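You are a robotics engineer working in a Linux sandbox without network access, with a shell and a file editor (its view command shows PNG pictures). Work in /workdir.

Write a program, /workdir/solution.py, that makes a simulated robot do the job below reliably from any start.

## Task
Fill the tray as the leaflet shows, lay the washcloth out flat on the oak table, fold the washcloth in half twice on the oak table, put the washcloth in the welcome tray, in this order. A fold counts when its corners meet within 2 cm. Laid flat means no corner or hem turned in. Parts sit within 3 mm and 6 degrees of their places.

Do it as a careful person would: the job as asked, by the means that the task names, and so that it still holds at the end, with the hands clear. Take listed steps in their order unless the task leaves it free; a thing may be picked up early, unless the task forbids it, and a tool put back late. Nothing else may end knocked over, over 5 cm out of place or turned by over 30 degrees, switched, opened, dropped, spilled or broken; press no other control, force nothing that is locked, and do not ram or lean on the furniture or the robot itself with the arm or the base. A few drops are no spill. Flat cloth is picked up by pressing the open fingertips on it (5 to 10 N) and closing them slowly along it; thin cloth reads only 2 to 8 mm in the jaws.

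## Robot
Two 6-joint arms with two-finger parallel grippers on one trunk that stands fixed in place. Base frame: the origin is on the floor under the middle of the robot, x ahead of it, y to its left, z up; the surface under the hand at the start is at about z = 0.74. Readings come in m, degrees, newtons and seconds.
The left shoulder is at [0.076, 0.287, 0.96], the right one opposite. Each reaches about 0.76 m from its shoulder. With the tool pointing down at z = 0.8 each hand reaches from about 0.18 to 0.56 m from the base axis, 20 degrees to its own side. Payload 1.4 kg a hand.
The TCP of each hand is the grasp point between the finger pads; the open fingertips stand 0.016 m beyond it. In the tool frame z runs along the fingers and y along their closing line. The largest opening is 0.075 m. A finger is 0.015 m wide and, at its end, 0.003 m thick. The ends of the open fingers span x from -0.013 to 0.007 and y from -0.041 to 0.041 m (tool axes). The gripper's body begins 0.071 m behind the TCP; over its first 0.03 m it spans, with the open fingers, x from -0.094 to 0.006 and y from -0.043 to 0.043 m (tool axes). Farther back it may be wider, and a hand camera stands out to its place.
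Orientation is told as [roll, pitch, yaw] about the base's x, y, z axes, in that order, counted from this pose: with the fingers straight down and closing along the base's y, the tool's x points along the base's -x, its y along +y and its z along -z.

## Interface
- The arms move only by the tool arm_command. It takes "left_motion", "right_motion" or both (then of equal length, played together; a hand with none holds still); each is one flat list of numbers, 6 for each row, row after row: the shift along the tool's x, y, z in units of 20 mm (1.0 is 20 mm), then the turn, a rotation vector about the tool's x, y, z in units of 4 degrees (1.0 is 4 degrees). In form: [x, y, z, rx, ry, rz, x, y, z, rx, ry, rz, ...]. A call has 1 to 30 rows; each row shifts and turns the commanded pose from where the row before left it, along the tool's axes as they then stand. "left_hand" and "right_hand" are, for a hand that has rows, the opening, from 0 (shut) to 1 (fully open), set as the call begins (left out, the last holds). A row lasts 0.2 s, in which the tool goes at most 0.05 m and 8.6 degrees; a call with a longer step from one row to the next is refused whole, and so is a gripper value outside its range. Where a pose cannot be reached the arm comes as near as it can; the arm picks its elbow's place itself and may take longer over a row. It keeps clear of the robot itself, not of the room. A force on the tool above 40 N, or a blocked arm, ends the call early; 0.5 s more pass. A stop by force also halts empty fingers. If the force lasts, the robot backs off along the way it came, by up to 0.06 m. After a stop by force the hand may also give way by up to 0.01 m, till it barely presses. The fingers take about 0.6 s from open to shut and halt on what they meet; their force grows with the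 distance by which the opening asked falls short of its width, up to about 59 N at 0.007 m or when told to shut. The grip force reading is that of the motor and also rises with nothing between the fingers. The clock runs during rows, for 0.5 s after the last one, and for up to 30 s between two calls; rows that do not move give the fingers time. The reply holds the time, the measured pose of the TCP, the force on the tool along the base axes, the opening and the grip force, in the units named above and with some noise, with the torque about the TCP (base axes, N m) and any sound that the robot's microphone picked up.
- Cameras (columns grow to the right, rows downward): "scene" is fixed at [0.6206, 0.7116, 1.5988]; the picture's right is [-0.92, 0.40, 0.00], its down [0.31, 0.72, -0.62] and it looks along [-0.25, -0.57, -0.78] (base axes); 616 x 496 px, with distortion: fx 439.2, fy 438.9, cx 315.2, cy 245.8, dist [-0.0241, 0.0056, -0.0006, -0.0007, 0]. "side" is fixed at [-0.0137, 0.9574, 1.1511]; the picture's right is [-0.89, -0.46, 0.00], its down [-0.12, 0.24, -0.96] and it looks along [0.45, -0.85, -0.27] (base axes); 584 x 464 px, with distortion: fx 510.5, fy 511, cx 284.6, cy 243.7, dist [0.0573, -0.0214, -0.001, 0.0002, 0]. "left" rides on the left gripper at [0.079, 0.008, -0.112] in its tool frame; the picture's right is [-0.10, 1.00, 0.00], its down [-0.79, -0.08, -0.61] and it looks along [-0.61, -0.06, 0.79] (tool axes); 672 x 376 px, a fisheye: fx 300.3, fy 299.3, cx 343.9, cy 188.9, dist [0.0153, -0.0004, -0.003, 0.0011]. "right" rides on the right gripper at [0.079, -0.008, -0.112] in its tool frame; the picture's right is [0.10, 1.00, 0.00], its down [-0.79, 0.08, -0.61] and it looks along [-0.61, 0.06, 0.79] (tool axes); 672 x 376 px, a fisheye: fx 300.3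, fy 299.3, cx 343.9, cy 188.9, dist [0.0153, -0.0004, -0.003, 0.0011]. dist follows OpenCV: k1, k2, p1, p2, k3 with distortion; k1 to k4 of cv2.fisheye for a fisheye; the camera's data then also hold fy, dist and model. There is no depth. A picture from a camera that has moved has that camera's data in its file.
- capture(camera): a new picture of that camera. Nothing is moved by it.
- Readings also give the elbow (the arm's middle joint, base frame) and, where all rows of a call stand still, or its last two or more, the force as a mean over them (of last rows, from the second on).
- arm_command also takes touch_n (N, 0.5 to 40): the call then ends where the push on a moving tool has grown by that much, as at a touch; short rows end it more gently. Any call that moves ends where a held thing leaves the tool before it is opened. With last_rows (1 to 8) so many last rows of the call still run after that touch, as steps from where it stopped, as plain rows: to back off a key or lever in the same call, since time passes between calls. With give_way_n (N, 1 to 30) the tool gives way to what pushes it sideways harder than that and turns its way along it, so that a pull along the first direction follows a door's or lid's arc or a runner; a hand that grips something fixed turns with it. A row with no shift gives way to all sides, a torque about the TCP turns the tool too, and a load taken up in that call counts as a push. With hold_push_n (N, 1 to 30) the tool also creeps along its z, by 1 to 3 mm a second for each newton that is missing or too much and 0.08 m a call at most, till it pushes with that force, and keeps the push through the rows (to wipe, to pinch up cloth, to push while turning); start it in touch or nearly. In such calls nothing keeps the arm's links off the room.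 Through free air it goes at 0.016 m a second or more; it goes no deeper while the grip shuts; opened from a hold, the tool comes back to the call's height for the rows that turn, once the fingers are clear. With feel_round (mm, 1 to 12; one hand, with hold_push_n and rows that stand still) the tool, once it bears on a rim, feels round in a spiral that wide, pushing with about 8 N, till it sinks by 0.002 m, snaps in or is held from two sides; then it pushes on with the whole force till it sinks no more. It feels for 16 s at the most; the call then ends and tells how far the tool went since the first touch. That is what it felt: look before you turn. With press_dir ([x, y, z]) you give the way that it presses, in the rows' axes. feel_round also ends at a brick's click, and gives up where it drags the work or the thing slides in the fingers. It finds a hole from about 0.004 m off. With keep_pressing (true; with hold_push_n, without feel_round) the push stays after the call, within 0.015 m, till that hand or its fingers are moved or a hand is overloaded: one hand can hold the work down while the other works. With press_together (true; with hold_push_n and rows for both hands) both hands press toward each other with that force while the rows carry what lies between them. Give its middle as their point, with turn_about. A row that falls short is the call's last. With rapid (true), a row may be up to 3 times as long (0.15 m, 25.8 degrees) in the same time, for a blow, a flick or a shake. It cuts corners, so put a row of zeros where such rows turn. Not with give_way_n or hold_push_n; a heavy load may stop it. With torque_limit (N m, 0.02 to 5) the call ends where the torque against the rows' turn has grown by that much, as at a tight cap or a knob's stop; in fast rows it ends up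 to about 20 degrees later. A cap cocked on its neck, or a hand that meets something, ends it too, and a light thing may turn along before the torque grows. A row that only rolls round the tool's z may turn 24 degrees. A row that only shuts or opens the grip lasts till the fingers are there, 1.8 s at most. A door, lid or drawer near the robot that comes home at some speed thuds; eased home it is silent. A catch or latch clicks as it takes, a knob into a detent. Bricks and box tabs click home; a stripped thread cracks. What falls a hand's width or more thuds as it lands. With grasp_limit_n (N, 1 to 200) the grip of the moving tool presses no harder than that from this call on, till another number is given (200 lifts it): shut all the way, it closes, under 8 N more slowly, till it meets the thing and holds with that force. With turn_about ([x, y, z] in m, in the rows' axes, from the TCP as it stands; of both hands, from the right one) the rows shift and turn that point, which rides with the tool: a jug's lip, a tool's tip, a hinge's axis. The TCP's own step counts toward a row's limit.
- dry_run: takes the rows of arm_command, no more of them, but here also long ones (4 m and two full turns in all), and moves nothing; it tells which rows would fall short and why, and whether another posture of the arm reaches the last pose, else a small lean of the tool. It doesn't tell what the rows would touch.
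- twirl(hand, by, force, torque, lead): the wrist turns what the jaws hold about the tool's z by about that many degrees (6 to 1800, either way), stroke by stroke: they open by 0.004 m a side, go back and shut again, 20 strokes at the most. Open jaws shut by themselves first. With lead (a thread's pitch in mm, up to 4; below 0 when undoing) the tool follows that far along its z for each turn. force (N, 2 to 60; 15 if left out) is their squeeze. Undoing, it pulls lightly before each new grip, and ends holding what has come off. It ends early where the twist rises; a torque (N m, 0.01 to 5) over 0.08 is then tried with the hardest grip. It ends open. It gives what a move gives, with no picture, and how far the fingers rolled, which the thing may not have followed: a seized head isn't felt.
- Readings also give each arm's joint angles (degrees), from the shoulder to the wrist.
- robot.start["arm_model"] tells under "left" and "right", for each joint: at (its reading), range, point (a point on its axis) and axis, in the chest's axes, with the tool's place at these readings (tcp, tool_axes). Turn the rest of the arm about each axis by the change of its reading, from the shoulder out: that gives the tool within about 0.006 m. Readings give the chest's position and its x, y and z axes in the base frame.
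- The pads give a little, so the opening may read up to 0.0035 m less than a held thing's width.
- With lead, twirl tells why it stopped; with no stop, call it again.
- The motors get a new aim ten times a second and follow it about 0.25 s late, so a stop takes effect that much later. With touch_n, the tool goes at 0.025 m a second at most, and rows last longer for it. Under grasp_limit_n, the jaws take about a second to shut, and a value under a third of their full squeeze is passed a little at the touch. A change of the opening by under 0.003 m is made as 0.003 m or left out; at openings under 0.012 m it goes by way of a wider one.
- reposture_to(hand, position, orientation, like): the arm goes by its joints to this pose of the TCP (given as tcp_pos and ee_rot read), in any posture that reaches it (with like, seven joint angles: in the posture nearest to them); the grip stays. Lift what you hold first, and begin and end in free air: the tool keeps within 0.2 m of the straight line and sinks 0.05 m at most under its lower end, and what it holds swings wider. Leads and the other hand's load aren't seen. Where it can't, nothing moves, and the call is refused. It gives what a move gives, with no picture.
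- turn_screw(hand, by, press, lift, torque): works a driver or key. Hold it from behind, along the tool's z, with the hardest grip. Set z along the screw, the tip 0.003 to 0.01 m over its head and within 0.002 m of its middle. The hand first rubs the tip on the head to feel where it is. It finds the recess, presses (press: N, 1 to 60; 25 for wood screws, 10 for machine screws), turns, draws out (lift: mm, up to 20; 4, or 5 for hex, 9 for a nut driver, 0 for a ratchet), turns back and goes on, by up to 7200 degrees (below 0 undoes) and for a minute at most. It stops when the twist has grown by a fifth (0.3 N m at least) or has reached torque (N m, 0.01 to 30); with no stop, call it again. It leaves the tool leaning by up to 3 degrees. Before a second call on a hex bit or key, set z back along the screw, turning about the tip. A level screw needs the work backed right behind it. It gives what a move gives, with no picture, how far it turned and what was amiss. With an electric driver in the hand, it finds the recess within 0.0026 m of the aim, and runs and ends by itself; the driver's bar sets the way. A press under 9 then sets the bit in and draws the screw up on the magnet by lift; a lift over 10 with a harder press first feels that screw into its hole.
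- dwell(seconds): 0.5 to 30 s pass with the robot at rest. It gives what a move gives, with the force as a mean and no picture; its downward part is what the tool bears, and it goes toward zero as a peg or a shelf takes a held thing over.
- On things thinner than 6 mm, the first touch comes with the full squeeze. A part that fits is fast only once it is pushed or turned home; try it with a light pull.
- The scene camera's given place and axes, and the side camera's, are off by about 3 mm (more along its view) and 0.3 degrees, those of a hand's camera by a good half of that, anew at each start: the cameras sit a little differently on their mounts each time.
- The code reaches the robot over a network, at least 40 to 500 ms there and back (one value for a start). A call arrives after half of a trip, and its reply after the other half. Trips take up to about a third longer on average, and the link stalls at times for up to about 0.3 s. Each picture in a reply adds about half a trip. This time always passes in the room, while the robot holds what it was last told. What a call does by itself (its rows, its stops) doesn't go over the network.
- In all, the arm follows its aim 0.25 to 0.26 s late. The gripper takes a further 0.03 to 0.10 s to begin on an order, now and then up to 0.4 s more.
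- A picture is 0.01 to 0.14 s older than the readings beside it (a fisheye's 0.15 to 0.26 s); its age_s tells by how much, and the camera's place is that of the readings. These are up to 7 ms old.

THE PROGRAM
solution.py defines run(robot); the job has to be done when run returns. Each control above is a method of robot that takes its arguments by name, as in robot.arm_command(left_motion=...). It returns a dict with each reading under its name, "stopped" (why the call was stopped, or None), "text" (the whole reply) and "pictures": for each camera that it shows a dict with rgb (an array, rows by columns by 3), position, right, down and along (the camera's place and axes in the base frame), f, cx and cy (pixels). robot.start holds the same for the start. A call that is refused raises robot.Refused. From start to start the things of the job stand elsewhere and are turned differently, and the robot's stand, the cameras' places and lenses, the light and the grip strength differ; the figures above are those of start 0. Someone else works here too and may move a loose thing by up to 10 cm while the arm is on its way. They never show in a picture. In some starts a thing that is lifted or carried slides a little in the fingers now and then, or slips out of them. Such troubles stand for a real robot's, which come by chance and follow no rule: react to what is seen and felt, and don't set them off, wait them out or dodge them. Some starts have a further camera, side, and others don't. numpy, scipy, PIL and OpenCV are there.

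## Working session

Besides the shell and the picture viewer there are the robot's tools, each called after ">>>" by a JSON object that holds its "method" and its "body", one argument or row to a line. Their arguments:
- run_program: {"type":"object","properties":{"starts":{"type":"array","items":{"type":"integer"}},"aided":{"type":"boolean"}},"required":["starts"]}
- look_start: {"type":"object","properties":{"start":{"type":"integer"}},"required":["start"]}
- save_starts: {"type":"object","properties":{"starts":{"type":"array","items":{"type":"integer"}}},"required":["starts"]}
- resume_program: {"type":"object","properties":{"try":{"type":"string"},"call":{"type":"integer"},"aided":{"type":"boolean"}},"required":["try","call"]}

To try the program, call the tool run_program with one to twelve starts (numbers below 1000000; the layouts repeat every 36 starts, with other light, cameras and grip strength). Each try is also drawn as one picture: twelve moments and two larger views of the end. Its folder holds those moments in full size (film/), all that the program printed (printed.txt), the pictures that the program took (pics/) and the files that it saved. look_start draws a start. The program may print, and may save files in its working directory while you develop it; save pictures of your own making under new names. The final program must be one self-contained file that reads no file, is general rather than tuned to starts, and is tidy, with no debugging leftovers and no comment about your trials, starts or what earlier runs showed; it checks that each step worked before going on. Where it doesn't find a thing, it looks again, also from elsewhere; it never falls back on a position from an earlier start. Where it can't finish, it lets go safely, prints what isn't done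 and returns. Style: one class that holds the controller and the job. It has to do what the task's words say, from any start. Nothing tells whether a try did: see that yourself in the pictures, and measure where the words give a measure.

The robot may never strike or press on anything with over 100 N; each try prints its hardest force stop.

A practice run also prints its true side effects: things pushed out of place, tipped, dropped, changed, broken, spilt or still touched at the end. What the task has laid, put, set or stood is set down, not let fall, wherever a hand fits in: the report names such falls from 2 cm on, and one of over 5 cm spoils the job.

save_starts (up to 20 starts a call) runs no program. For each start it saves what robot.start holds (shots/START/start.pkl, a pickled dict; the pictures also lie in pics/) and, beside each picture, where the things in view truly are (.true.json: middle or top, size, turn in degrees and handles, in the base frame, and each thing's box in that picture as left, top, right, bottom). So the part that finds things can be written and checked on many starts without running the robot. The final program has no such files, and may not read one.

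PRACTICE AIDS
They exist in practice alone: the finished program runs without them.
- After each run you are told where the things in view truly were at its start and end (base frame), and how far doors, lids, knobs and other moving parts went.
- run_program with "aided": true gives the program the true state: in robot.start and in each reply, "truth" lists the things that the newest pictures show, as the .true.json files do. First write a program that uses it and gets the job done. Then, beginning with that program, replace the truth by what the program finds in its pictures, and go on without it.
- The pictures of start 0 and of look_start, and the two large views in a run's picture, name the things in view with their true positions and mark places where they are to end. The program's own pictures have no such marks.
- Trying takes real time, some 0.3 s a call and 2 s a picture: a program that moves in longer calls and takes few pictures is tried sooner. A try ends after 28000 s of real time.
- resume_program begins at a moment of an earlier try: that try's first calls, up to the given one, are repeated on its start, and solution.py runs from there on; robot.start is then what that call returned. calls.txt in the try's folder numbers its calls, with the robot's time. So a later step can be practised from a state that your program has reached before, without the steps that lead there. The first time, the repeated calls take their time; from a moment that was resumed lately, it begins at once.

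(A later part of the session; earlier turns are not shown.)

```bash
cd /workdir/dev; cat src/a_head.py src/b_arm.py
```

```text
"""Fill the welcome tray as its leaflet shows, then flatten, fold and stow the washcloth."""
import contextlib
import itertools

import cv2
import numpy as np
from scipy import ndimage, optimize
from scipy.spatial.transform import Rotation

HANDS = ("left", "right")
OTHER = {"left": "right", "right": "left"}
JOINTS = [0, 1, 3, 4, 5, 6]          # the six real joints among the seven readings
STIFFNESS = np.array([80.0, 80, 80, 10, 10, 10])  # of the joints, N m per radian
RUN_UP = np.radians([1, 1.6, 1.8, -3.4, 1, 1])     # how far they all turn on the last stretch to an exact pose
UP = np.array([0.0, 0.0, 1.0])
TABLE = 0.74                         # height of the table top
CLUTTER = 0.085                      # nothing loose on it stands higher
JAW = 0.075                          # largest opening
PLATE = (0.16, 0.433, 0.861)         # front, half width and top of the plate that carries the arms
TIP = 0.016                          # fingertips beyond the TCP
RELEASE = 0.004                      # how far each finger opens to let a part go
VASE_HEIGHT = 0.048
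GLOSS = 0.002                        # by how much the vase's mirroring wall makes it seem farther in the jaws
CLOTH = 0.297                        # side of the washcloth
STEP = 0.002                         # fineness of its outlines
MARKED = 0.5                         # how much a mark stands out from its rim at the least, as a logarithm
SURE, FAIR = 0.5, 0.3                # how well an outline has to match when found and when followed

# The tray, in its own frame: origin under its middle, x toward the row of holes.
TRAY_HALF = (0.150, 0.105)
TRAY_TOP = 0.022
BAY = (-0.047, 0.0965, 0.0987)       # x of the middle, half sizes
BAY_FLOOR = 0.006
RECESS = (0.0746, 0.0169, 0.0267)
HOLE_X, HOLE_R = 0.122, 0.0151
HOLE_Y = (0.0700, 0.0231, -0.0238, -0.0701)

# What an arm's readings may be off by: joint zeros, give under gravity, play, base and hand offsets.
FLAW_MEAN = np.r_[np.zeros(6), 0.001, 0.0003, 0.012, 0.012, 0.002, 0.001, 0, 0, -0.005, 0, -0.014, np.zeros(6)]
FLAW_SPREAD = np.r_[0.015, 0.015, 0.015, 0.045, 0.035, 0.04, 0.0003, 0.0005, 0.006, 0.006, 0.002, 0.001,
                    0.012, 0.005, 0.004, 0.005, 0.007, 0.0015, 0.0015, 0.002, 0.003, 0.003, 0.003]

# The hand's shape in its tool frame: points on a finger (y from its pad) and balls (x, y, z, radius).
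FINGER = np.array([[0, 0, 0.016], [0, 0.003, 0.016], [0.007, 0.004, 0.009], [-0.013, 0.003, 0.007], [0.008, 0, -0.005],
                   [0.008, 0.007, -0.02], [-0.012, 0.006, -0.01], [-0.033, 0.005, -0.02], [-0.033, 0, -0.02],
                   [0.009, 0.016, -0.043], [-0.02, 0.01, -0.04], [-0.05, 0.008, -0.043], [0.01, 0.026, -0.066],
                   [-0.04, 0.02, -0.066], [-0.088, 0.005, -0.06]])
BALLS = np.array([[x, y, -0.089, 0.02] for x in (-0.076, -0.044, -0.012) for y in (-0.025, 0, 0.025)]
                 + [[-0.044, 0, -0.13, 0.035], [-0.044, 0, -0.17, 0.042], [0.01, 0, -0.125, 0.012],
                    [0.045, 0, -0.125, 0.012], [0.09, 0, -0.122, 0.025]])
GUARD = 0.004 + np.repeat([0, 0.027, 0.01, 0, -0.008], [30, 9, 2, 3, 5])  # what the robot keeps between these and its body


def turn(vector):
    """Rotation matrix (or matrices) of a rotation vector in radians."""
    return Rotation.from_rotvec(vector).as_matrix()


def twist(matrix):
    """Rotation vector of a rotation matrix."""
    return Rotation.from_matrix(matrix).as_rotvec()


def facing(yaw, pitch=0.0, roll=0.0):
    """Tool axes for angles in degrees; a pitch below zero points the fingers forward."""
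    angles = np.stack(np.broadcast_arrays(roll, pitch, yaw), -1)
    return Rotation.from_euler("xyz", angles, degrees=True).as_matrix() * [-1, 1, -1]


def unit(vector):
    vector = np.asarray(vector, float)
    return vector / (np.linalg.norm(vector, axis=-1, keepdims=True) + 1e-12)


def size(vector):
    return np.linalg.norm(vector, axis=-1)


def heading(vector):
    """Direction of a vector in the table's plane, in degrees."""
    return np.degrees(np.arctan2(vector[1], vector[0]))


def toward(degrees):
    """Level unit vector of a heading."""
    angle = np.radians(degrees)
    return np.stack([np.cos(angle), np.sin(angle), 0 * angle], -1)


def wrap(degrees, period=360):
    return (degrees + period / 2) % period - period / 2


def spot(xy, z):
    return np.array([xy[0], xy[1], z])


def ramp(value, low, high):
    return np.clip((value - low) / (high - low), 0, 1)


def enclosed(outline):
    """Area inside a level outline, above zero if it runs counterclockwise."""
    x, y = outline[:, 0], outline[:, 1]
    return (x @ np.roll(y, -1) - y @ np.roll(x, -1)) / 2


def shape(profile, balls, grip, square=False, crown=None, mark=None):
    """A mesh of stacked rings from rows (z, half length, half width, tinted up to the next row), all in mm.

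    balls cover the part; grip is the height at which it is held; crown is the radius and the heights of an
    untinted head that may hide the rest; mark is the height and radius of a round spot on top, and the tint it lacks.
    """
    rows = np.concatenate([np.linspace(a, [*b[:3], a[3]], int(size(np.subtract(a, b)[:3]) / 6) + 1, endpoint=False)
                           for a, b in zip(profile, profile[1:])] + [profile[-1:]])
    circle = toward(np.arange(32) * 11.25)
    ring = np.clip(circle * 2 ** 0.5, -1, 1) if square else circle
    mesh = ring * rows[:, None, [1, 2, 0]] + rows[:, :1, None] * UP
    head = None if crown is None else np.concatenate([circle * crown[0] + z * UP for z in crown[1:]]) / 1000
    return dict(mesh=mesh / 1000, tinted=rows[:-1, 3] > 0, balls=np.array(balls) / 1000, grip=grip / 1000,
                crown=head, square=square, mark=mark and (mark[0] / 1000, mark[1] / 1000, mark[2]))


FLASK = shape([(0, 0, 0, 1), (0, 14.5, 14.5, 1), (0.6, 15, 15, 1), (22.4, 15, 15, 0), (47, 15, 15, 1), (56, 15, 15, 1),
               (61, 12.8, 12.8, 1), (64, 9.5, 9.5, 0)],
              [(0, 0, 12, 15), (0, 0, 30, 15), (0, 0, 48, 15), (0, 0, 69, 10)], 48, crown=(9.5, 64, 78))
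VASE = shape([(0, 0, 0, 1), (0, 12.5, 12.5, 1), (2.5, 15, 15, 1), (48, 15, 15, 1), (48, 0, 0, 1)],
             [(0, 0, 12, 15), (0, 0, 34, 15)], 37, mark=(48, 4.8, 2))
FLOWER = shape([(0, 0, 0, 1), (0, 2.5, 2.5, 1), (51, 2.5, 2.5, 1), (54, 5.5, 5.5, 1), (62, 5.5, 5.5, 0)],
               [(0, 0, 5, 4), (0, 0, 20, 4), (0, 0, 35, 4), (0, 0, 60, 20)], 64, crown=(18, 62, 66), mark=(64.5, 3.1, 1))
SOAP = shape([(0, 0, 0, 1), (0, 23.5, 13.5, 1), (2.5, 25.7, 15.7, 1), (21.5, 25.7, 15.7, 1), (24, 23.5, 13.5, 1), (24, 0, 0, 1)],
             [(-11, 0, 8, 18), (11, 0, 8, 18)], 17, square=True)
BLOCK = shape([(0, 0, 0, 1), (0, 22, 22, 1), (28, 22, 22, 1), (28, 0, 0, 1)],
              [(x, y, 14, 14) for x in (-10, 10) for y in (-10, 10)], 20, square=True, mark=(28, 3, 2))

# Each part with the mix of redness, blueness and brightness that sets it off, and its seat in the tray.
PARTS = {
    "yellow flask": dict(FLASK, mix=(-0.5, -1, 0), seat=(HOLE_X, HOLE_Y[0], BAY_FLOOR), rim=TRAY_TOP),
    "pink flask": dict(FLASK, mix=(1, 1, 0), seat=(HOLE_X, HOLE_Y[1], BAY_FLOOR), rim=TRAY_TOP),
    "blue flask": dict(FLASK, mix=(-1, 0.6, -0.2), seat=(HOLE_X, HOLE_Y[2], BAY_FLOOR), rim=TRAY_TOP),
    "vase": dict(VASE, mix=(-0.8, 0, -0.6), seat=(HOLE_X, HOLE_Y[3], BAY_FLOOR), rim=TRAY_TOP),
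    "flower": dict(FLOWER, mix=(-1, -0.4, 0), seat=(HOLE_X, HOLE_Y[3], BAY_FLOOR + 0.012), rim=BAY_FLOOR + VASE_HEIGHT),
    "soap": dict(SOAP, mix=(-1.5, -1, 0), seat=(RECESS[0], 0, 0.012), rim=TRAY_TOP),
    "block": dict(BLOCK, mix=None),
}
ORDER = [name for name, part in PARTS.items() if "seat" in part]


class Housekeeper:
    """Controller of the two arms, their sight, and the job."""

    def __init__(self, robot):
        self.robot = robot
        self.now = robot.start
        self.arm = {h: self.read_arm(h) for h in HANDS}
        self.flaw = {h: FLAW_MEAN.copy() for h in HANDS}
        self.aim = {h: self.reading(h) for h in HANDS}
        self.mount = {h: self.read_mount(h) for h in HANDS}
        self.dice = np.random.default_rng(0)
        self.last_moved = None
        self.busy = set()
        self.shunned = {hand: [] for hand in HANDS}
        self.backdrop = 1.0
        self.tray = None
        self.sightings = []
        self.things = {}
        self.oak = {}
        self.seated = []
        self.load = None
        self.clues = []
        self.blind = []
        self.edge = self.site = self.home = None
        self.folded = False
        self.doubled = []
        self.patience = 12

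    # ------------------------------------------------------------------ kinematics

    def read_arm(self, hand):
        """Link lengths and joint ranges from the robot's description of an arm."""
        model = self.robot.start["arm_model"][hand]
        chest = np.array(self.robot.start["chest position"])
        at = np.radians(model["at"])[JOINTS]
        point = np.array(model["point"])[JOINTS] + chest
        roll_axis = unit(model["axis"][6])
        wrist = point[5] + roll_axis * ((point[4] - point[5]) @ roll_axis)
        forearm = point[3] - point[2]
        return dict(
            side=1 if hand == "right" else -1, range=np.radians(model["range"])[JOINTS],
            base=spot(point[0], point[1, 2]), lead=size(point[1, :2] - point[0, :2]),
            upper=size(point[2] - point[1]), fore=size(forearm), link=size(wrist - point[3]),
            kink=at[1] + at[2] - np.arctan2(size(forearm[:2]), forearm[2]),
            wrist=np.array(model["tool_axes"]) @ (wrist - chest - model["tcp"]))

    def read_mount(self, hand):
        """Place and axes of a hand's camera in its tool frame."""
        picture = self.robot.start["pictures"][hand]
        place, axes = self.reading(hand)
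        return axes.T @ (picture["position"] - place), axes.T @ self.given_axes(picture)

    def reading(self, hand):
        roll, pitch, yaw = self.now[hand + "_ee_rot"]
        return np.array(self.now[hand + "_tcp_pos"]), facing(yaw, pitch, roll)

    def chain(self, hand, q):
        """Tool place, tool axes and the points shoulder, elbow, forearm's end and wrist."""
        arm = self.arm[hand]
        q = np.moveaxis(np.asarray(q), -1, 0)[..., None]
        swing = np.degrees(arm["side"] * q[0, ..., 0])
        out, across = toward(swing), toward(swing + 90)
        slope = q[1] + q[2] + q[3]
        shoulder = arm["base"] + arm["lead"] * out
        elbow = shoulder + arm["upper"] * (np.sin(q[1]) * out + np.cos(q[1]) * UP)
        bend = q[1] + q[2] - arm["kink"]
        end = elbow + arm["fore"] * (np.sin(bend) * out + np.cos(bend) * UP)
        link = np.sin(slope) * out + np.cos(slope) * UP
        back = np.cos(slope) * out - np.sin(slope) * UP
        lean, roll = arm["side"] * (np.pi / 2 - q[4]), arm["side"] * q[5]
        beside = np.cos(lean) * across - np.sin(lean) * link
        axes = np.stack([np.cos(roll) * back + np.sin(roll) * beside, np.cos(roll) * beside - np.sin(roll) * back,
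                         np.cos(lean) * link + np.sin(lean) * across], -1)
        wrist = end + arm["link"] * link
        return wrist - axes @ arm["wrist"], axes, (shoulder, elbow, end, wrist), (out, across, back)

    def solve(self, hand, place, axes):
        """Joint angles for tool poses; the elbow is left straight where a pose is too far."""
        arm = self.arm[hand]
        reach = place + axes @ arm["wrist"] - arm["base"]
        swing = np.arctan2(reach[..., 1], reach[..., 0])
        out, across = toward(np.degrees(swing)), toward(np.degrees(swing) + 90)
        along = axes[..., 2]
        slope = np.arctan2((along * out).sum(-1), along[..., 2]) % (2 * np.pi)
        r = size(reach[..., :2]) - arm["lead"] - arm["link"] * np.sin(slope)
        z = reach[..., 2] - arm["link"] * np.cos(slope)
        upper, fore = arm["upper"], arm["fore"]
        bend = np.arccos(np.clip((r * r + z * z - upper ** 2 - fore ** 2) / (2 * upper * fore), -1, 1))
        lift = np.arctan2(r, z) - np.arctan2(fore * np.sin(bend), upper + fore * np.cos(bend))
        ahead = np.sin(slope)[..., None] * UP - np.cos(slope)[..., None] * out
        lean = np.arcsin(np.clip((along * across).sum(-1), -1, 1))
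        roll = np.arctan2((axes[..., 1] * ahead).sum(-1), -(axes[..., 0] * ahead).sum(-1))
        side = arm["side"]
        return np.stack([side * swing, lift, bend + arm["kink"], slope - lift - bend - arm["kink"],
                         np.pi / 2 - side * lean, side * roll], -1)

    def slack(self, hand, q):
        """Degrees to the nearest joint limit or to a straight elbow."""
        arm = self.arm[hand]
        room = np.minimum(q - arm["range"][:, 0], arm["range"][:, 1] - q).min(-1)
        return np.degrees(np.minimum(room, (q[..., 2] - arm["kink"] - 0.1) / 2))

    def within_range(self, hand, q):
        low, high = self.arm[hand]["range"].T
        return np.clip(q, np.maximum(low + 0.005, np.where(np.arange(6) == 2, self.arm[hand]["kink"] + 0.11, -9)), high - 0.005)

    def give(self, hand, q, flaw):
        """How far each joint truly stands from its reading."""
        place, axes, (shoulder, elbow, end, wrist), (out, across, back) = self.chain(hand, q)
        grip = place + axes @ [-0.035, 0, -0.1]
        masses = [(1.47, (shoulder + elbow) / 2), (0.98, (elbow + end) / 2), (0.87, (end + 3 * wrist) / 4), (0.75, grip)]
        load = [9.8 * sum(m * ((c - pivot) * out).sum(-1) for m, c in masses[k:])
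                for k, pivot in enumerate((shoulder, elbow, end))]
        load.append(self.arm[hand]["side"] * (back * np.cross(grip - wrist, -7.35 * UP)).sum(-1))
        load = np.stack(load, -1)
        error = np.zeros(np.shape(q)) + flaw[:6]
        error[..., 1:5] += flaw[6:10] * load
        error[..., 3:5] += flaw[10:12] * np.tanh(load[..., 2:] / 0.05)
        return error

    def true_pose(self, hand, q, flaw=None):
        """Where the tool truly is at these joint readings."""
        flaw = self.flaw[hand] if flaw is None else flaw
        place, axes = self.chain(hand, q + self.give(hand, q, flaw))[:2]
        base, tilt = self.arm[hand]["base"], turn([flaw[15], flaw[16], 0])
        return (place + axes @ flaw[17:20] - base) @ tilt.T + base + flaw[12:15], tilt @ axes @ turn(flaw[20:23])

    def joints_for(self, hand, place, axes):
        """Joint readings at which the tool truly has this pose."""
        flaw = self.flaw[hand]
        base, tilt = self.arm[hand]["base"], turn([flaw[15], flaw[16], 0])
        axes = tilt.T @ axes @ turn(flaw[20:23]).T
        q = self.solve(hand, (place - base - flaw[12:15]) @ tilt + base - axes @ flaw[17:20], axes)
        readings = q - self.give(hand, q - flaw[:6], flaw)
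        straight = q[..., 2] < self.arm[hand]["kink"] + 0.02
        readings[..., 2] = np.where(straight, self.arm[hand]["kink"], readings[..., 2])
        return readings

    def joints(self, hand):
        return self.solve(hand, *self.reading(hand))

    def pose(self, hand):
        """True pose of the tool now."""
        return self.true_pose(hand, self.joints(hand))

    def goal(self, hand):
        """True pose that the tool is commanded to."""
        return self.true_pose(hand, self.solve(hand, *self.aim[hand]))

    def width(self, hand):
        return self.now[hand + "_gripper_width"]

    # ------------------------------------------------------------------ motion

    @contextlib.contextmanager
    def attempt(self, remedy):
        """A piece of work after whose failure the remedy is applied, so that it can be tried again."""
        try:
            yield
        except RuntimeError as trouble:
            self.say("TROUBLE", trouble)
            for _ in range(2):
                with contextlib.suppress(RuntimeError):
                    return remedy()

    @staticmethod
    def strides(places, axes, step, degrees):
        """How many rows of this length and turn it takes from each pose to the next."""
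        spins = np.degrees(size(twist(axes[1:] @ axes[:-1].transpose(0, 2, 1))))
        return np.maximum(size(np.diff(places, axis=0)) / step, spins / degrees)

    @staticmethod
    def resample(marks, stations, track, **options):
        return np.stack([np.interp(marks, stations, column, **options) for column in track.T], 1)

    def play(self, tracks, grip=None, **options):
        """Run joint tracks of one or both hands as rows; returns why it stopped early, if it did."""
        count, strides, poses = max(len(track) for track in tracks.values()), [], {}
        tracks = {hand: np.vstack([self.solve(hand, *self.aim[hand]), track] + [track[-1]] * (count - len(track))) for hand, track in tracks.items()}
        for hand, track in tracks.items():
            self.last_moved = hand
            if self.slack(hand, track[-1]) < 0:
                raise RuntimeError(f"a pose is beyond the {hand} arm")
            strides.append(self.strides(*self.chain(hand, track)[:2], 0.046, 8))
        marks = np.concatenate([k + np.linspace(0, 1, int(stride) + 2)[1:] for k, stride in enumerate(np.max(strides, 0))])
        for hand, track in tracks.items():
            poses[hand] = list(zip(*self.chain(hand, self.resample(marks, np.arange(count + 1), track))[:2]))
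        for hand, width in (grip or {}).items():
            options[hand + "_hand"] = float(np.clip(width / JAW, 0, 1))
        for first in range(0, len(marks), 30):
            aim = dict(self.aim)
            for hand in tracks:
                rows = []
                for place, axes in poses[hand][first:first + 30]:
                    was, old = aim[hand]
                    rows += [*(old.T @ (place - was) / 0.02), *(np.degrees(twist(old.T @ axes)) / 4)]
                    aim[hand] = place, axes
                options[hand + "_motion"] = [round(float(value), 5) for value in rows]
            try:
                self.now, self.aim = self.robot.arm_command(**options), aim
            except self.robot.Refused as refusal:
                raise RuntimeError(f"a move was refused: {refusal}") from refusal
            why = self.now["stopped"] or next((text for key, text in self.now.items() if "out of reach" in key), None)
            for hand in tracks:
                if any(key.startswith(hand + " hand out of reach") for key in self.now):
                    self.shunned[hand].append(self.solve(hand, *self.aim[hand]))
                if why:
                    self.aim[hand] = self.reading(hand)
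            if why:
                return why
        return None

    def lines(self, paths, step, stray):
        """Joint tracks that take one or both tools, in step, on straight lines through true poses, or within stray of them."""
        was = {hand: self.goal(hand) for hand in paths}
        tracks = {hand: [] for hand in paths}
        for leg in zip(*paths.values()):
            shifts = {hand: (np.asarray(place, float) - was[hand][0], twist(was[hand][1].T @ (was[hand][1] if axes is None else axes)))
                      for hand, (place, axes) in zip(paths, leg)}
            count = max(max(size(shift) / step, np.degrees(size(spin)) / min(7.5, 400 * step)) for shift, spin in shifts.values())
            share = np.linspace(0, 1, int(count) + 2)[1:, None]
            for hand, (shift, spin) in shifts.items():
                places, turns = was[hand][0] + share * shift, was[hand][1] @ turn(share * spin)
                tracks[hand].append(self.within_range(hand, self.joints_for(hand, places, turns)))
                if size(self.true_pose(hand, tracks[hand][-1])[0] - places).max() > stray:
                    raise RuntimeError(f"a straight move is beyond the {hand} arm")
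                was[hand] = places[-1], turns[-1]
        return {hand: np.concatenate(track) for hand, track in tracks.items()}

    def glide(self, paths, step=0.03, grip=None, rest=0, stray=0.012, **options):
        """Straight moves of one or both tools through lists of true poses."""
        tracks = self.lines(paths, step, stray)
        for hand, track in tracks.items():
            tracks[hand] = np.concatenate([track] + [track[-1:]] * rest)
        return self.play(tracks, None if grip is None else dict.fromkeys(paths, grip), **options)

    def move(self, hand, place, axes=None, step=0.03, **options):
        return self.glide({hand: [(place, axes)]}, step, **options)

    def hold_still(self, hands, rows=1, width=None, **options):
        """Rows without a move, for the jaws or for pressing."""
        tracks = {hand: np.array([self.within_range(hand, self.solve(hand, *self.aim[hand]))] * rows) for hand in hands}
        return self.play(tracks, None if width is None else dict.fromkeys(hands, width), **options)

    def settle(self, hand, place, axes, within=0.0007, tries=5):
        """Shift the command until the tool is read to be at a place in spite of the joints' friction."""
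        for _ in range(tries):
            miss = place - self.pose(hand)[0]
            if size(miss[:2]) < within and abs(miss[2]) < 2.5 * within:
                return
            aim = self.goal(hand)[0]
            if size(aim + miss - place) > 0.012:
                return
            self.steer(hand, [(aim + 0.4 * miss, axes), (aim + 0.8 * miss, axes)])

    def steer(self, hand, path, step=0.03, **options):
        """Straight moves of one tool, which nothing is expected to stop."""
        why = self.glide({hand: path}, step, **options)
        if why:
            raise RuntimeError(f"the {hand} arm was stopped: {why}")
```

```bash
cd /workdir/dev; cat src/c_sight.py src/i_job.py; cat devtools.py exp/lib.py exp/all.py exp/cloth.py build.py go.sh
```

```text
    # ------------------------------------------------------------------ cameras

    @staticmethod
    def given_axes(picture):
        return Rotation.from_matrix(np.array([picture["right"], picture["down"], picture["along"]]).T).as_matrix()

    def camera_pose(self, hand, place, axes):
        offset, facing_axes = self.mount[hand]
        return place + axes @ offset, axes @ facing_axes

    def view_of(self, camera, picture):
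        """A picture with its camera's true pose and a mask of the pixels that show the room."""
        view = dict(picture, camera=camera, place=np.array(picture["position"]), axes=self.given_axes(picture))
        view["free"] = np.ones(picture["rgb"].shape[:2], bool)
        if camera in HANDS:
            offset, facing_axes = self.mount[camera]
            tool_axes = view["axes"] @ facing_axes.T
            view["q"] = self.solve(camera, view["place"] - tool_axes @ offset, tool_axes)
            view["tool"] = self.true_pose(camera, view["q"])
            view["place"], view["axes"] = self.camera_pose(camera, *view["tool"])
            view["free"] = self.free_pixels(camera, view.setdefault("width", self.width(camera)))
        return view

    def look(self, camera):
        return self.view_of(camera, self.robot.capture(camera=camera)["pictures"][camera])

    def free_pixels(self, hand, width):
        """Pixels of a hand's camera that lie inside its lens circle and beside its gripper."""
        lens = self.robot.start["pictures"][hand]
        view = dict(lens, place=self.mount[hand][0], axes=self.mount[hand][1])
        free = np.zeros(lens["rgb"].shape[:2], np.uint8)
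        cv2.circle(free, (int(lens["cx"]), int(lens["cy"])), 322, 1, -1)
        blade = np.array([[0.007, 0.004, 0.014], [0.009, 0.008, -0.02], [0.010, 0.026, -0.06], [0.010, 0.029, -0.072],
                          [-0.07, 0.02, -0.072], [-0.07, 0, -0.07], [-0.02, 0, 0], [-0.007, 0, 0.016], [0.005, 0, 0.017]])
        for side in (-1, 1):
            outline = self.project(view, (blade + [0, width / 2, 0]) * [1, side, 1])
            cv2.fillPoly(free, [np.round(outline).astype(np.int32)], 0)
        cv2.rectangle(free, (150, 272), (550, free.shape[0]), 0, -1)
        return cv2.erode(free, np.ones((9, 9), np.uint8)) > 0

    @staticmethod
    def project(view, points):
        """Pixels of points in the room."""
        local = (np.asarray(points, float) - view["place"]) @ view["axes"]
        x, y, z, k = local[..., 0], local[..., 1], local[..., 2], view["dist"]
        if view["model"] == "fisheye":
            r = np.hypot(x, y) + 1e-12
            angle = np.arctan2(r, z)
            a2 = angle * angle
            scale = angle * (1 + a2 * (k[0] + a2 * (k[1] + a2 * (k[2] + a2 * k[3])))) / r
            x, y = x * scale, y * scale
        else:
            x, y = x / np.maximum(z, 1e-3), y / np.maximum(z, 1e-3)
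            r2 = np.minimum(x * x + y * y, 2)
            scale = 1 + r2 * (k[0] + r2 * (k[1] + r2 * k[4]))
            x, y = (x * scale + 2 * k[2] * x * y + k[3] * (r2 + 2 * x * x),
                    y * scale + k[2] * (r2 + 2 * y * y) + 2 * k[3] * x * y)
        return np.stack([view["f"] * x + view["cx"], view["fy"] * y + view["cy"]], -1)

    @staticmethod
    def rays(view, pixels):
        """Unit directions in the room of pixels."""
        flat = np.asarray(pixels, float).reshape(-1, 1, 2)
        lens = np.array([[view["f"], 0, view["cx"]], [0, view["fy"], view["cy"]], [0, 0, 1]])
        undo = cv2.fisheye.undistortPoints if view["model"] == "fisheye" else cv2.undistortPoints
        plane = undo(flat, lens, np.array(view["dist"], float))[:, 0]
        return (unit(np.c_[plane, np.ones(len(plane))]) @ view["axes"].T).reshape(np.shape(pixels)[:-1] + (3,))

    def on_level(self, view, pixels, z):
        """Points at height z that pixels show."""
        rays = self.rays(view, pixels)
        return view["place"] + rays * ((z - view["place"][2]) / np.minimum(rays[..., 2:], -1e-3))

    @staticmethod
    def sample(image, pixels):
        """Interpolated values of an image at pixels of any shape; zero outside it."""
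        shape = pixels.shape[:-1]
        flat = pixels.reshape(-1, 2).astype(np.float32)
        grid = np.resize(flat, (-(-len(flat) // 1024), 1024, 2))
        values = cv2.remap(image.astype(np.float32, copy=False), grid, None, cv2.INTER_LINEAR)
        return values.reshape((-1,) + image.shape[2:])[:len(flat)].reshape(shape + image.shape[2:])

    @staticmethod
    def clear(view, pixels):
        """Which of these pixels show the room."""
        limit = np.array(view["free"].shape[::-1]) - 1
        column, row = np.moveaxis(np.clip(np.round(pixels), 0, limit).astype(int), -1, 0)
        return view["free"][row, column] & ((pixels >= 0) & (pixels <= limit)).all(-1)

    @staticmethod
    def level_grid(low, high, z, cell):
        """Points of a level raster; the first index runs along x, the second along y."""
        x, y = np.meshgrid(np.arange(low[0], high[0], cell), np.arange(low[1], high[1], cell), indexing="ij")
        return np.stack([x, y, np.full_like(x, z)], -1)

    def tints(self, view):
        """Per pixel: redness, blueness and brightness, as logarithms relative to the oak."""
        if "tints" not in view:
            log = np.log(cv2.GaussianBlur(view["rgb"].astype(np.float32), (0, 0), 0.7) + 6)
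            tints = np.dstack([log[..., 0] - log[..., 1], log[..., 2] - log[..., 1], log[..., 1]])
            pixels = self.project(view, self.level_grid((0.25, -0.45), (0.7, 0.6), TABLE, 0.01))
            found = self.sample(tints, pixels)[self.clear(view, pixels)]
            oak = found[(abs(found[:, 0] - 0.17) < 0.17) & (abs(found[:, 1] + 0.32) < 0.2) & (found[:, 2] > 4)]
            known = self.oak.setdefault(view["camera"], [])
            if len(oak) > 100:
                known.append(np.median(oak[oak[:, 2] >= np.percentile(oak[:, 2], 40)], 0))
            view["tints"] = tints - np.median(known or [(0.17, -0.3, 5.2)], 0).astype(np.float32)
        return view["tints"]

    # ------------------------------------------------------------------ the tray, and the arms' flaws

    def tray_points(self, local, tray=None):
        """Points of the tray's frame in the room."""
        x, y, yaw = self.tray if tray is None else tray
        return np.asarray(local, float) @ turn([0, 0, yaw]).T + [x, y, TABLE]

    def tray_local(self, points):
        """Points of the room in the tray's frame."""
        return (points - self.tray_points([0, 0, 0])) @ turn([0, 0, self.tray[2]])

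    @staticmethod
    def tray_edges():
        """Points on the edges of the tray's top, their directions off the top, and which are its outline."""
        points, normals, outer = [], [], []
        for (middle, half_x, half_y), sign, step in (((0, 0.1497, 0.1046), 1, 0.006), (BAY, -1, 0.006), (RECESS, -1, 0.004)):
            for nx, ny in ((1, 0), (-1, 0), (0, 1), (0, -1)):
                run = half_y if nx else half_x
                for t in np.linspace(0.004 - run, run - 0.004, int(2 * run / step)):
                    points.append([middle + nx * half_x + abs(ny) * t, ny * half_y + abs(nx) * t, TRAY_TOP])
                    normals.append([sign * nx, sign * ny, 0])
                    outer.append(sign > 0)
        for y, out in itertools.product(HOLE_Y, toward(np.arange(24) * 15.0)):
            points.append(HOLE_R * out + [HOLE_X, y, TRAY_TOP])
            normals.append(-out)
            outer.append(False)
        return np.array(points), np.array(normals, float), np.array(outer)

    @staticmethod
    def slopes(view, blur):
        """Gradients of brightness and of redness, relative to the local level."""
        image = cv2.GaussianBlur(view["rgb"].astype(np.float32), (0, 0), blur)
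        level = cv2.GaussianBlur(image, (0, 0), 6) + 8
        slope = np.stack([cv2.Sobel(image, cv2.CV_32F, 1, 0), cv2.Sobel(image, cv2.CV_32F, 0, 1)], -2) / (8 * level[..., None, :])
        return [slope @ np.float32(mix) * view["free"][..., None] for mix in ([0.4, 0.45, 0.15], [1.3, -1.7, -0.1])]

    def edge_pixels(self, view, points, normals, tangents):
        """Pixels of edge points and the unit normals of those edges in the picture."""
        pixels = self.project(view, points)
        along = self.project(view, points + 1e-3 * tangents) - pixels
        across = unit(along[:, ::-1] * [1, -1])
        off = self.project(view, points + 1e-3 * normals) - pixels
        return pixels, across * np.sign((off * across).sum(1))[:, None]

    @staticmethod
    def peaks(response, offsets):
        """Offset and strength of the best ridge in each column; strength 0 where it lies at an end."""
        best = (response * np.exp(-0.5 * (offsets[:, None] / offsets[-1]) ** 2)).argmax(0)
        height = response[best, np.arange(response.shape[1])]
        weight = np.clip(response - 0.6 * height, 0, None) * (abs(offsets[:, None] - offsets[best]) <= 1.5)
        inside = (best > 0) & (best < len(offsets) - 1)
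        return (weight * offsets[:, None]).sum(0) / (weight.sum(0) + 1e-9), height * inside

    def fit_to_tray(self, view, search=0.0, leeway=(0.015, 0.1)):
        """The camera pose under which the tray's edges match the picture, or None.

        search is how many degrees to hunt around first; leeway is the trust in the given pose (m, rad).
        """
        local, normals, outer = self.tray_edges()
        points, normals = self.tray_points(local), normals @ turn([0, 0, self.tray[2]]).T
        tangents = np.cross(normals, UP)
        against_table = outer & (((view["place"] - points) * normals).sum(1) < 0.01)
        fit = dict(view)

        def response(slopes, pixels, across):
            bright, red = (-(self.sample(slope, pixels) * across).sum(-1) for slope in slopes)
            return np.where(against_table, red, bright)

        if search:
            slopes, best = self.slopes(view, 2.0), -np.inf
            angles = np.radians(np.arange(-search, search + 0.1, 0.5))
            for roll in np.radians(np.arange(-(search // 3), search // 3 + 1) * 2):
                trial = dict(view, axes=view["axes"] @ turn([0, 0, roll]))
                pixels, across = self.edge_pixels(trial, points, normals, tangents)
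                du, dv = ((self.project(dict(trial, axes=trial["axes"] @ turn(d)), points) - pixels) / 0.01
                          for d in ([0.01, 0, 0], [0, 0.01, 0]))
                shifted = pixels + angles[:, None, None, None] * du + angles[:, None, None] * dv
                score = np.tanh(response(slopes, shifted, across) / 0.05).sum(-1)
                if score.max() > best:
                    i, j = np.unravel_index(score.argmax(), score.shape)
                    best, fit["axes"] = score.max(), trial["axes"] @ turn([angles[i], angles[j], 0])
        slopes = self.slopes(view, 0.8)
        prior = np.diag(np.repeat(leeway, 3) ** -2.0)
        for reach in (7, 5, 4, 3, 2.5, 2, 2):
            pixels, across = self.edge_pixels(fit, points, normals, tangents)
            offsets = np.arange(-reach, reach + 0.01, 0.25)
            miss, strength = self.peaks(response(slopes, pixels + offsets[:, None, None] * across, across), offsets)
            seen = self.clear(view, pixels)
            usable = seen & (strength > 0.025)
            effect = np.stack([((self.project(dict(fit, place=fit["place"] + d[:3], axes=turn(d[3:]) @ fit["axes"]), points)
                                 - pixels) * across).sum(1) / 1e-4 for d in np.eye(6) * 1e-4], 1)
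            drift = np.r_[fit["place"] - view["place"], twist(fit["axes"] @ view["axes"].T)]
            weight = usable * 2.0
            for _ in range(6):
                information = effect.T @ (effect * weight[:, None])
                change = np.linalg.solve(information + prior, effect.T @ (weight * miss) - prior @ drift)
                rest = miss - effect @ change
                weight = 2 * usable / (1 + (4 * rest / reach) ** 2)
            fit["place"], fit["axes"] = fit["place"] + change[:3], turn(change[3:]) @ fit["axes"]
        fit["information"], fit["matched"], fit["seen"] = information, (usable & (abs(rest) < 1)).sum(), seen.sum()
        return fit if fit["matched"] > max(70, 0.45 * fit["seen"]) else None

    def spot_tray(self, view):
        """Rough x, y and yaw of the tray from its colour and its dark holes, or None."""
        cell = 0.005
        grid = self.level_grid((0.1, -0.65), (0.85, 0.35), TABLE + TRAY_TOP, cell)
        pixels = self.project(view, grid)
        red, blue, bright = np.moveaxis(self.sample(self.tints(view), pixels), -1, 0)
        seen = self.clear(view, pixels)
        teak = (red > 0.16) & (red < 0.62) & (blue < -0.03) & (bright > -1.7)
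        oak = (abs(red) < 0.1) & (abs(blue) < 0.15) & (bright > -0.6)
        x, y = np.meshgrid(np.arange(-44, 45) * cell, np.arange(-44, 45) * cell, indexing="ij")
        best = (0.3, None)
        for yaw in np.radians(np.arange(-30, 31, 3)):
            beyond = np.maximum(abs(x * np.cos(yaw) + y * np.sin(yaw)) - TRAY_HALF[0], abs(y * np.cos(yaw) - x * np.sin(yaw)) - TRAY_HALF[1])
            inside, ring = np.float32(beyond < 0), np.float32((beyond > 0.005) & (beyond < 0.035))
            score = (cv2.filter2D(np.float32(teak & seen) - np.float32(oak & seen), -1, inside / inside.sum())
                     + cv2.filter2D(np.float32(oak & seen) - np.float32(teak & seen), -1, 0.5 * ring / ring.sum()))
            if score.max() > best[0]:
                best = score.max(), np.r_[grid.reshape(-1, 3)[score.argmax(), :2], yaw]
        return best[1]

    def learn_from(self, view, search=0.0):
        """Fit a hand's picture to the tray and keep it for the calibration."""
        fit = self.fit_to_tray(view, search)
        if fit is not None:
            spread = 4 * np.linalg.inv(fit["information"] + np.eye(6)) + np.diag([0.0005] * 3 + [0.0012] * 3) ** 2
            frame = turn([0, 0, self.tray[2]])
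            self.sightings.append(dict(
                hand=view["camera"], q=view["q"], place=frame.T @ (fit["place"] - self.tray_points([0, 0, 0])),
                axes=frame.T @ fit["axes"], weight=np.linalg.cholesky(np.linalg.inv(spread)).T))
        return fit

    def calibrate(self):
        """The flaws of both arms and the tray's pose that best explain all sightings of the tray."""
        count = len(FLAW_MEAN)
        groups = {hand: {key: np.array([s[key] for s in self.sightings if s["hand"] == hand])
                         for key in ("q", "place", "axes", "weight")} for hand in HANDS}

        def residuals(x):
            parts = [x[3:]]
            for k, (hand, group) in enumerate(groups.items()):
                if len(group["q"]):
                    flaw = FLAW_MEAN + FLAW_SPREAD * x[3 + k * count:3 + (k + 1) * count]
                    place, axes = self.camera_pose(hand, *self.true_pose(hand, group["q"], flaw))
                    seen_axes = turn([0, 0, x[2]]) @ group["axes"]
                    miss = np.c_[self.tray_points(group["place"], x[:3]) - place, twist(seen_axes @ axes.transpose(0, 2, 1))]
                    parts.append((group["weight"] @ miss[..., None]).ravel())
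            return np.concatenate(parts)

        start = np.concatenate([self.tray] + [(self.flaw[hand] - FLAW_MEAN) / FLAW_SPREAD for hand in HANDS])
        scale = np.r_[0.005, 0.005, 0.01, np.ones(2 * count)]
        x = optimize.least_squares(residuals, start, x_scale=scale, loss="soft_l1", f_scale=2.5, max_nfev=12).x
        self.tray = x[:3]
        for k, hand in enumerate(HANDS):
            self.flaw[hand] = FLAW_MEAN + FLAW_SPREAD * x[3 + k * count:3 + (k + 1) * count]

    # ------------------------------------------------------------------ the job

    def see_block(self):
        """The flower block as it now stands; None if it is nowhere to be seen."""
        if "block" in self.things:
            view = self.observe(HANDS, self.patch(self.middle("block"), 0.05), 0.25, 20)
            if view and self.track(view, "block"):
                return self.things["block"]
        with contextlib.suppress(RuntimeError):
            self.search("block")
        return self.things.get("block")

    def move_block(self, places, axes):
        """See to it that the flower block stands on one of these spots, turned as given."""
        for _ in range(self.patience // 2 if len(places) else 0):
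            block = self.see_block()
            if block is None:
                break
            turned = min((block["axes"] @ turn(k * np.pi / 2 * UP) for k in range(4)), key=lambda option: size(twist(option @ axes.T)))
            self.note("block", block["place"], turned)
            self.say("block", (block["place"] - places[size(places - block["place"]).argmin()]) * 1000, np.degrees(twist(turned @ axes.T)[2]))
            if size(places - block["place"]).min() < 0.025 and size(twist(turned @ axes.T)) < np.radians(15):
                return
            plan = self.plan("block", [(place, axes, 0) for place in places])
            if plan is None:
                break
            with self.attempt(self.recover):
                if self.take(plan):
                    self.set_down(plan)
        raise RuntimeError("the flower block is not where it should be")

    def set_block_aside(self):
        """Take the flower block to a free spot by the tray, having noted where it belongs."""
        self.home = self.home or self.things["block"]
        spots = self.tray_points([[0.21, 0.04, 0], [0.21, -0.04, 0], [0.1, -0.165, 0], [0, -0.165, 0], [-0.1, -0.165, 0]])
        self.move_block(spots[self.gap(spots, ["block"]) > 0.045], self.home["axes"])

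    def unblock(self, name):
        """Set the flower block aside, once only, if it stands close by a part; False if it does not."""
        if self.home or not self.see_block() or size((self.middle("block") - self.middle(name))[:2]) > 0.09:
            return False
        self.set_block_aside()
        return True

    def clear_site(self):
        """Note where the flower block stands, and set it aside if the cloth needs its place."""
        block = self.see_block()
        self.home = self.home or block
        if block and block["place"][0] - self.site[0] < CLOTH / 2 + 0.033 and abs(block["place"][1] - self.site[1]) < CLOTH / 2 + 0.06:
            self.set_block_aside()

    def tidy_up(self):
        """Put the flower block back, see that the tray is still filled, and take the hands away."""
        try:
            if self.home:
                self.move_block(self.home["place"][None], self.home["axes"])
        finally:
            self.check_tray()
            for hand in HANDS:
                self.park(hand)

    def work(self):
        """Do the steps in their order; after one that fails, let go and tell what is left."""
        steps = [("filling the tray", self.fill_tray), ("making room for the washcloth", self.clear_site),
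                 ("flattening and folding the washcloth", self.fold_twice), ("putting it in the tray", self.stow), ("tidying up", self.tidy_up)]
        for k, (_, step) in enumerate(steps):
            try:
                step()
            except RuntimeError as trouble:
                with contextlib.suppress(RuntimeError):
                    self.recover() if self.load or k < 2 else self.abandon_cloth()
                print(f"Stopped, as {trouble}. Not done:", ", ".join(name for name, _ in steps[k:]))
                return
        print("The tray is filled and holds the folded washcloth.")


def run(robot):
    Housekeeper(robot).work()
import pickle, time, traceback, copy
NAMES = {'yellow flask': 'monoi flask', 'pink flask': 'lotion flask', 'blue flask': 'bath salts flask', 'vase': 'bud vase', 'flower': 'tiare flower', 'soap': 'guest soap', 'block': 'flower block'}
HALF = {'vase': .024, 'flower': .0335, 'soap': .012, 'block': .014}


def view_truth(H, name):
    T = H.spy.log[-1].get("truth") or {}
    if NAMES[name] in T and "welcome tray" in H.spy.truth:
        t = H.spy.truth["welcome tray"]
        return H.tray_points((np.array(T[NAMES[name]]["centre"]) - spot(t["centre"], TABLE)) @ turn([0, 0, np.radians(t["yaw"] + 90)]))



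RESUME = None


class Spy:
    """Development only: logs every call."""

    def __init__(self, robot):
        self.inner, self.start, self.log, self.calls = robot, robot.start, [], 0
        self.truth = {}
        self.note(robot.start)

    def note(self, reply):
        fresh = {t["name"] + (" top" if "top" in t else ""): t for t in reply.get("truth") or []}
        self.truth.update(fresh)
        return fresh

    def __getattr__(self, name):
        def call(**args):
            self.calls += 1
            try:
                reply = getattr(self.inner, name)(**args)
            except Exception as error:
                self.log.append(dict(n=self.calls, kind=name, args=args, error=str(error)))
                raise
            self.log.append(dict(n=self.calls, kind=name, args=args, truth=self.note(reply),
                                 reply={k: v for k, v in reply.items() if k not in ("pictures", "truth", "arm_model")}))
            return reply
        call.__name__ = name
        return self.inner.Refused if name == "Refused" else call


class Dev(Housekeeper):
    def __init__(self, robot):
        spy = Spy(robot)
        self.spy, self.tag = spy, ""
        self.notes = open("notes.txt", "w")
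        self.first_truth = robot.start.get("truth")
        super().__init__(spy)

    def say(self, *what):
        text = " ".join(np.array2string(w, precision=4, suppress_small=True, max_line_width=200) if isinstance(w, np.ndarray)
                        else f"{w:.4g}" if isinstance(w, float) else str(w) for w in what)
        print(f"[{self.spy.calls} t={self.now['t']:.0f}]", text, file=self.notes, flush=True)

    def look(self, camera):
        view = super().look(camera)
        self.spy.log[-1].update(tag=self.tag, flaw={h: f.copy() for h, f in self.flaw.items()}, width=view.get("width"),
                                tray=None if self.tray is None else np.array(self.tray), camera=camera, mind=self.mind())
        view["n"] = self.spy.calls
        return view

    def mind(self):
        return copy.deepcopy({k: v for k, v in self.__dict__.items() if k in ("things", "seated", "load", "busy", "tray", "site", "edge")})

    def take(self, plan):
        self.tag = "take " + plan["name"]
        return super().take(plan)

    def insert(self, plan):
        self.tag = "seat " + plan["name"]
        return super().insert(plan)

    def set_down(self, plan, **k):
        self.tag = "lay " + plan["name"]
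        return super().set_down(plan, **k)

    def flatten(self):
        self.tag = "flatten"
        return super().flatten()

    def survey(self):
        self.tag = "survey"
        super().survey()
        self.say("missing", [n for n in PARTS if n not in self.things])

    def stow(self):
        print("folded", spread_of(self)[-1], "t", round(self.now["t"]), end=" ")
        self.tag = "stow"
        super().stow()
        print("stowed", spread_of(self)[-1], end=" ")

    def clear_site(self):
        self.look("scene")
        print("parts", *[self.true_offset(n).astype(int) for n in ORDER], "t", round(self.now["t"]), end=" ")
        self.tag = "clear"
        return super().clear_site()

    def tidy_up(self):
        self.tag = "tidy"
        return super().tidy_up()

    def fold_over(self, *a):
        self.tag = "fold1"
        return super().fold_over(*a)

    def fold_across(self, *a):
        self.tag = "fold2"
        return super().fold_across(*a)

    def true_offset(self, name):
        """truth: centre of a part from its seat, mm, and tilt"""
        T = self.spy.truth
        if NAMES[name] not in T: return None
        t = T["welcome tray"]
        c = (np.array(T[NAMES[name]]["centre"]) - spot(t["centre"], TABLE)) @ turn([0, 0, np.radians(t["yaw"] + 90)])
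        return np.r_[(c - PARTS[name]["seat"] - HALF.get(name, .039) * UP) * 1000, T[NAMES[name]]["tilt"]].round()

    def sink(self, hand, depth):
        before = self.true_offset(self.load["name"]) if self.load and self.tag[:4] == "seat" else None
        super().sink(hand, depth)
        if before is not None: self.say("   true", before, "->", self.true_offset(self.load["name"]))

    def search(self, name):
        self.tag = "search " + name
        self.say("search", name)
        return super().search(name)

    def track(self, view, name, *a):
        was = self.things[name]["place"]
        ok = super().track(view, name, *a)
        t = view_truth(self, name)
        self.say("  track", name, ok, ((self.things[name]["place"] - was) * 1000).round(1), "err", None if t is None else ((self.things[name]["place"] + self.things[name]["axes"][:, 2] * HALF.get(name, 0.039) - t) * 1000).round(1))
        return ok

    def check_load(self, *views):
        was = dict(self.load)
        ok = super().check_load(*views)
        self.say("  load", len(views), ((self.load["place"] - was["place"]) * 1000).round(1), np.degrees(twist(self.load["axes"] @ was["axes"].T)).round(1), "w", self.width(was["hand"]) * 1000, "" if ok else "POOR")
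        return ok

    def play(self, tracks, grip=None, **options):
        mind, first = self.mind(), len(self.spy.log)
        result = super().play(tracks, grip, **options)
        self.spy.log[first].update(mind=mind)
        self.spy.log[-1].update(tag=self.tag, aim=dict(self.aim), pose={h: self.pose(h) for h in HANDS})
        return result

    def own(self, p):
        T = [t for t in self.first_truth if t["name"] == "welcome tray" and "top" in t][0]["top"]
        return self.tray_points(np.array(p, float) - [T[0] + 0.047, T[1], TABLE])

    def corners(self, camera="scene"):
        self.look(camera)
        return self.own(self.spy.truth["washcloth"]["own_corners"])

    def report(self, what, outline=None, *more):
        C = self.corners()
        if outline is not None:
            self.spy.log[-1].update(outline=outline, cloth_views=[v["n"] for v in self.cloth_views])
        self.spy.log[-1].update(report=what, corners=C)
        self.say(what, *more, "open", self.spy.truth["washcloth"]["lies_open"], "area", "" if outline is None else enclosed(outline) / CLOTH ** 2,
                 ((C - [0, 0, TABLE]) * 1000).round().astype(int).tolist())

    def peek(self, point):
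        self.look("left")
        self.spy.log[-1].update(peek="left")
        self.busy.add("left")
        try:
            if self.observe(["right"], self.patch(point, (0.09, 0.07)), 0.27, 0):
                self.spy.log[-1].update(peek="right")
            self.park("right")
        finally:
            self.busy.clear()

    def state(self, hand, what=""):
        p, R = self.pose(hand)
        self.say(what, hand, "pos", p, "aim-read", (self.aim[hand][0] - self.reading(hand)[0]) * 1000, "F", np.array(self.now[hand + "_ft_force"]),
                 "w", self.width(hand) * 1000, "gf", self.now[hand + "_grip_force"], self.now["stopped"])

    def dump(self):
        state = {k: v for k, v in self.__dict__.items() if k not in ("robot", "spy", "notes", "now")}
        pickle.dump(dict(log=self.spy.log, state=state, start={k: v for k, v in self.spy.start.items()}), open("log.pkl", "wb"))
        print("cpu", round(time.process_time()), "MB", __import__("resource").getrusage(0).ru_maxrss // 1024, "t", self.now["t"], "calls", self.spy.calls)

    def restore(self, run, call):
        old = pickle.load(open(f"/workdir/runs/{run}/log.pkl", "rb"))
        self.spy.start = old["start"]
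        self.spy.truth = {}
        for key in ("arm", "mount", "flaw", "tray", "sightings", "first_truth", "oak", "backdrop"):
            if key in old["state"]:
                setattr(self, key, old["state"][key])
        self.__dict__.update([e for e in old["log"] if e["n"] <= call + 1 and "mind" in e][-1]["mind"] if "oak" in old["state"] else {})
        self.aim = dict([e for e in old["log"] if e["n"] <= call and "aim" in e][-1]["aim"])
        self.spy.log = [dict(e, kind="old " + e["kind"]) for e in old["log"] if e["n"] <= call]


def run(robot):
    if RESUME:
        first, now = pickle.load(open(f"/workdir/runs/{RESUME[0]}/log.pkl", "rb"))["start"], robot.start

        class Shim:
            start = first

            def __getattr__(self, name):
                return getattr(robot, name)
        keeper = Dev(Shim())
        keeper.now = now
        keeper.restore(*RESUME)
        keeper.spy.calls = RESUME[1]
    else:
        keeper = Dev(robot)
    try:
        experiment(keeper)
    except Exception:
        print("\n".join(l for l in traceback.format_exc().splitlines() if not l.startswith("    "))[-500:])
    finally:
        keeper.dump()
def spread_of(H):
    C = H.corners()[:, :2]
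    return (np.sort(size(C[:, None] - C)[np.triu_indices(4, 1)]) * 1000).round().astype(int)
def experiment(H):
    H.patience = 8
    H.work()
def experiment(H):
    H.tag = "cal"
    H.patience = 6
    views = H.get_bearings()
    H.find_site(views)
    del views
    H.say("edge", H.edge, H.edge - H.tray[0], H.site)
    H.fold_twice()
    print("folded", spread_of(H)[-1], "t", round(H.now["t"]), end=" ")
    H.tag = "stow"
    H.stow()
    print("stowed", spread_of(H)[-1], end=" ")
import glob,sys
src=''.join(open(f).read() for f in sorted(glob.glob('/workdir/dev/src/*.py')))
open('/workdir/dev/job.py','w').write(src)
if len(sys.argv)>1:
    if sys.argv[1]!='final': src+='\n\n'+open('/workdir/dev/devtools.py').read()+'\n\n'+open('/workdir/dev/exp/lib.py').read()+'\n\n'+open('/workdir/dev/exp/'+sys.argv[1]+'.py').read()
    open('/workdir/solution.py','w').write(src)
    compile(src,'solution.py','exec')
#!/bin/bash
# go.sh EXP RUN CALL "python assignments"
cd /workdir/dev; python3 build.py $1; printf '\nRESUME = ("%s", %s)\n%s\n' "$2" "$3" "$4" >> /workdir/solution.py
```

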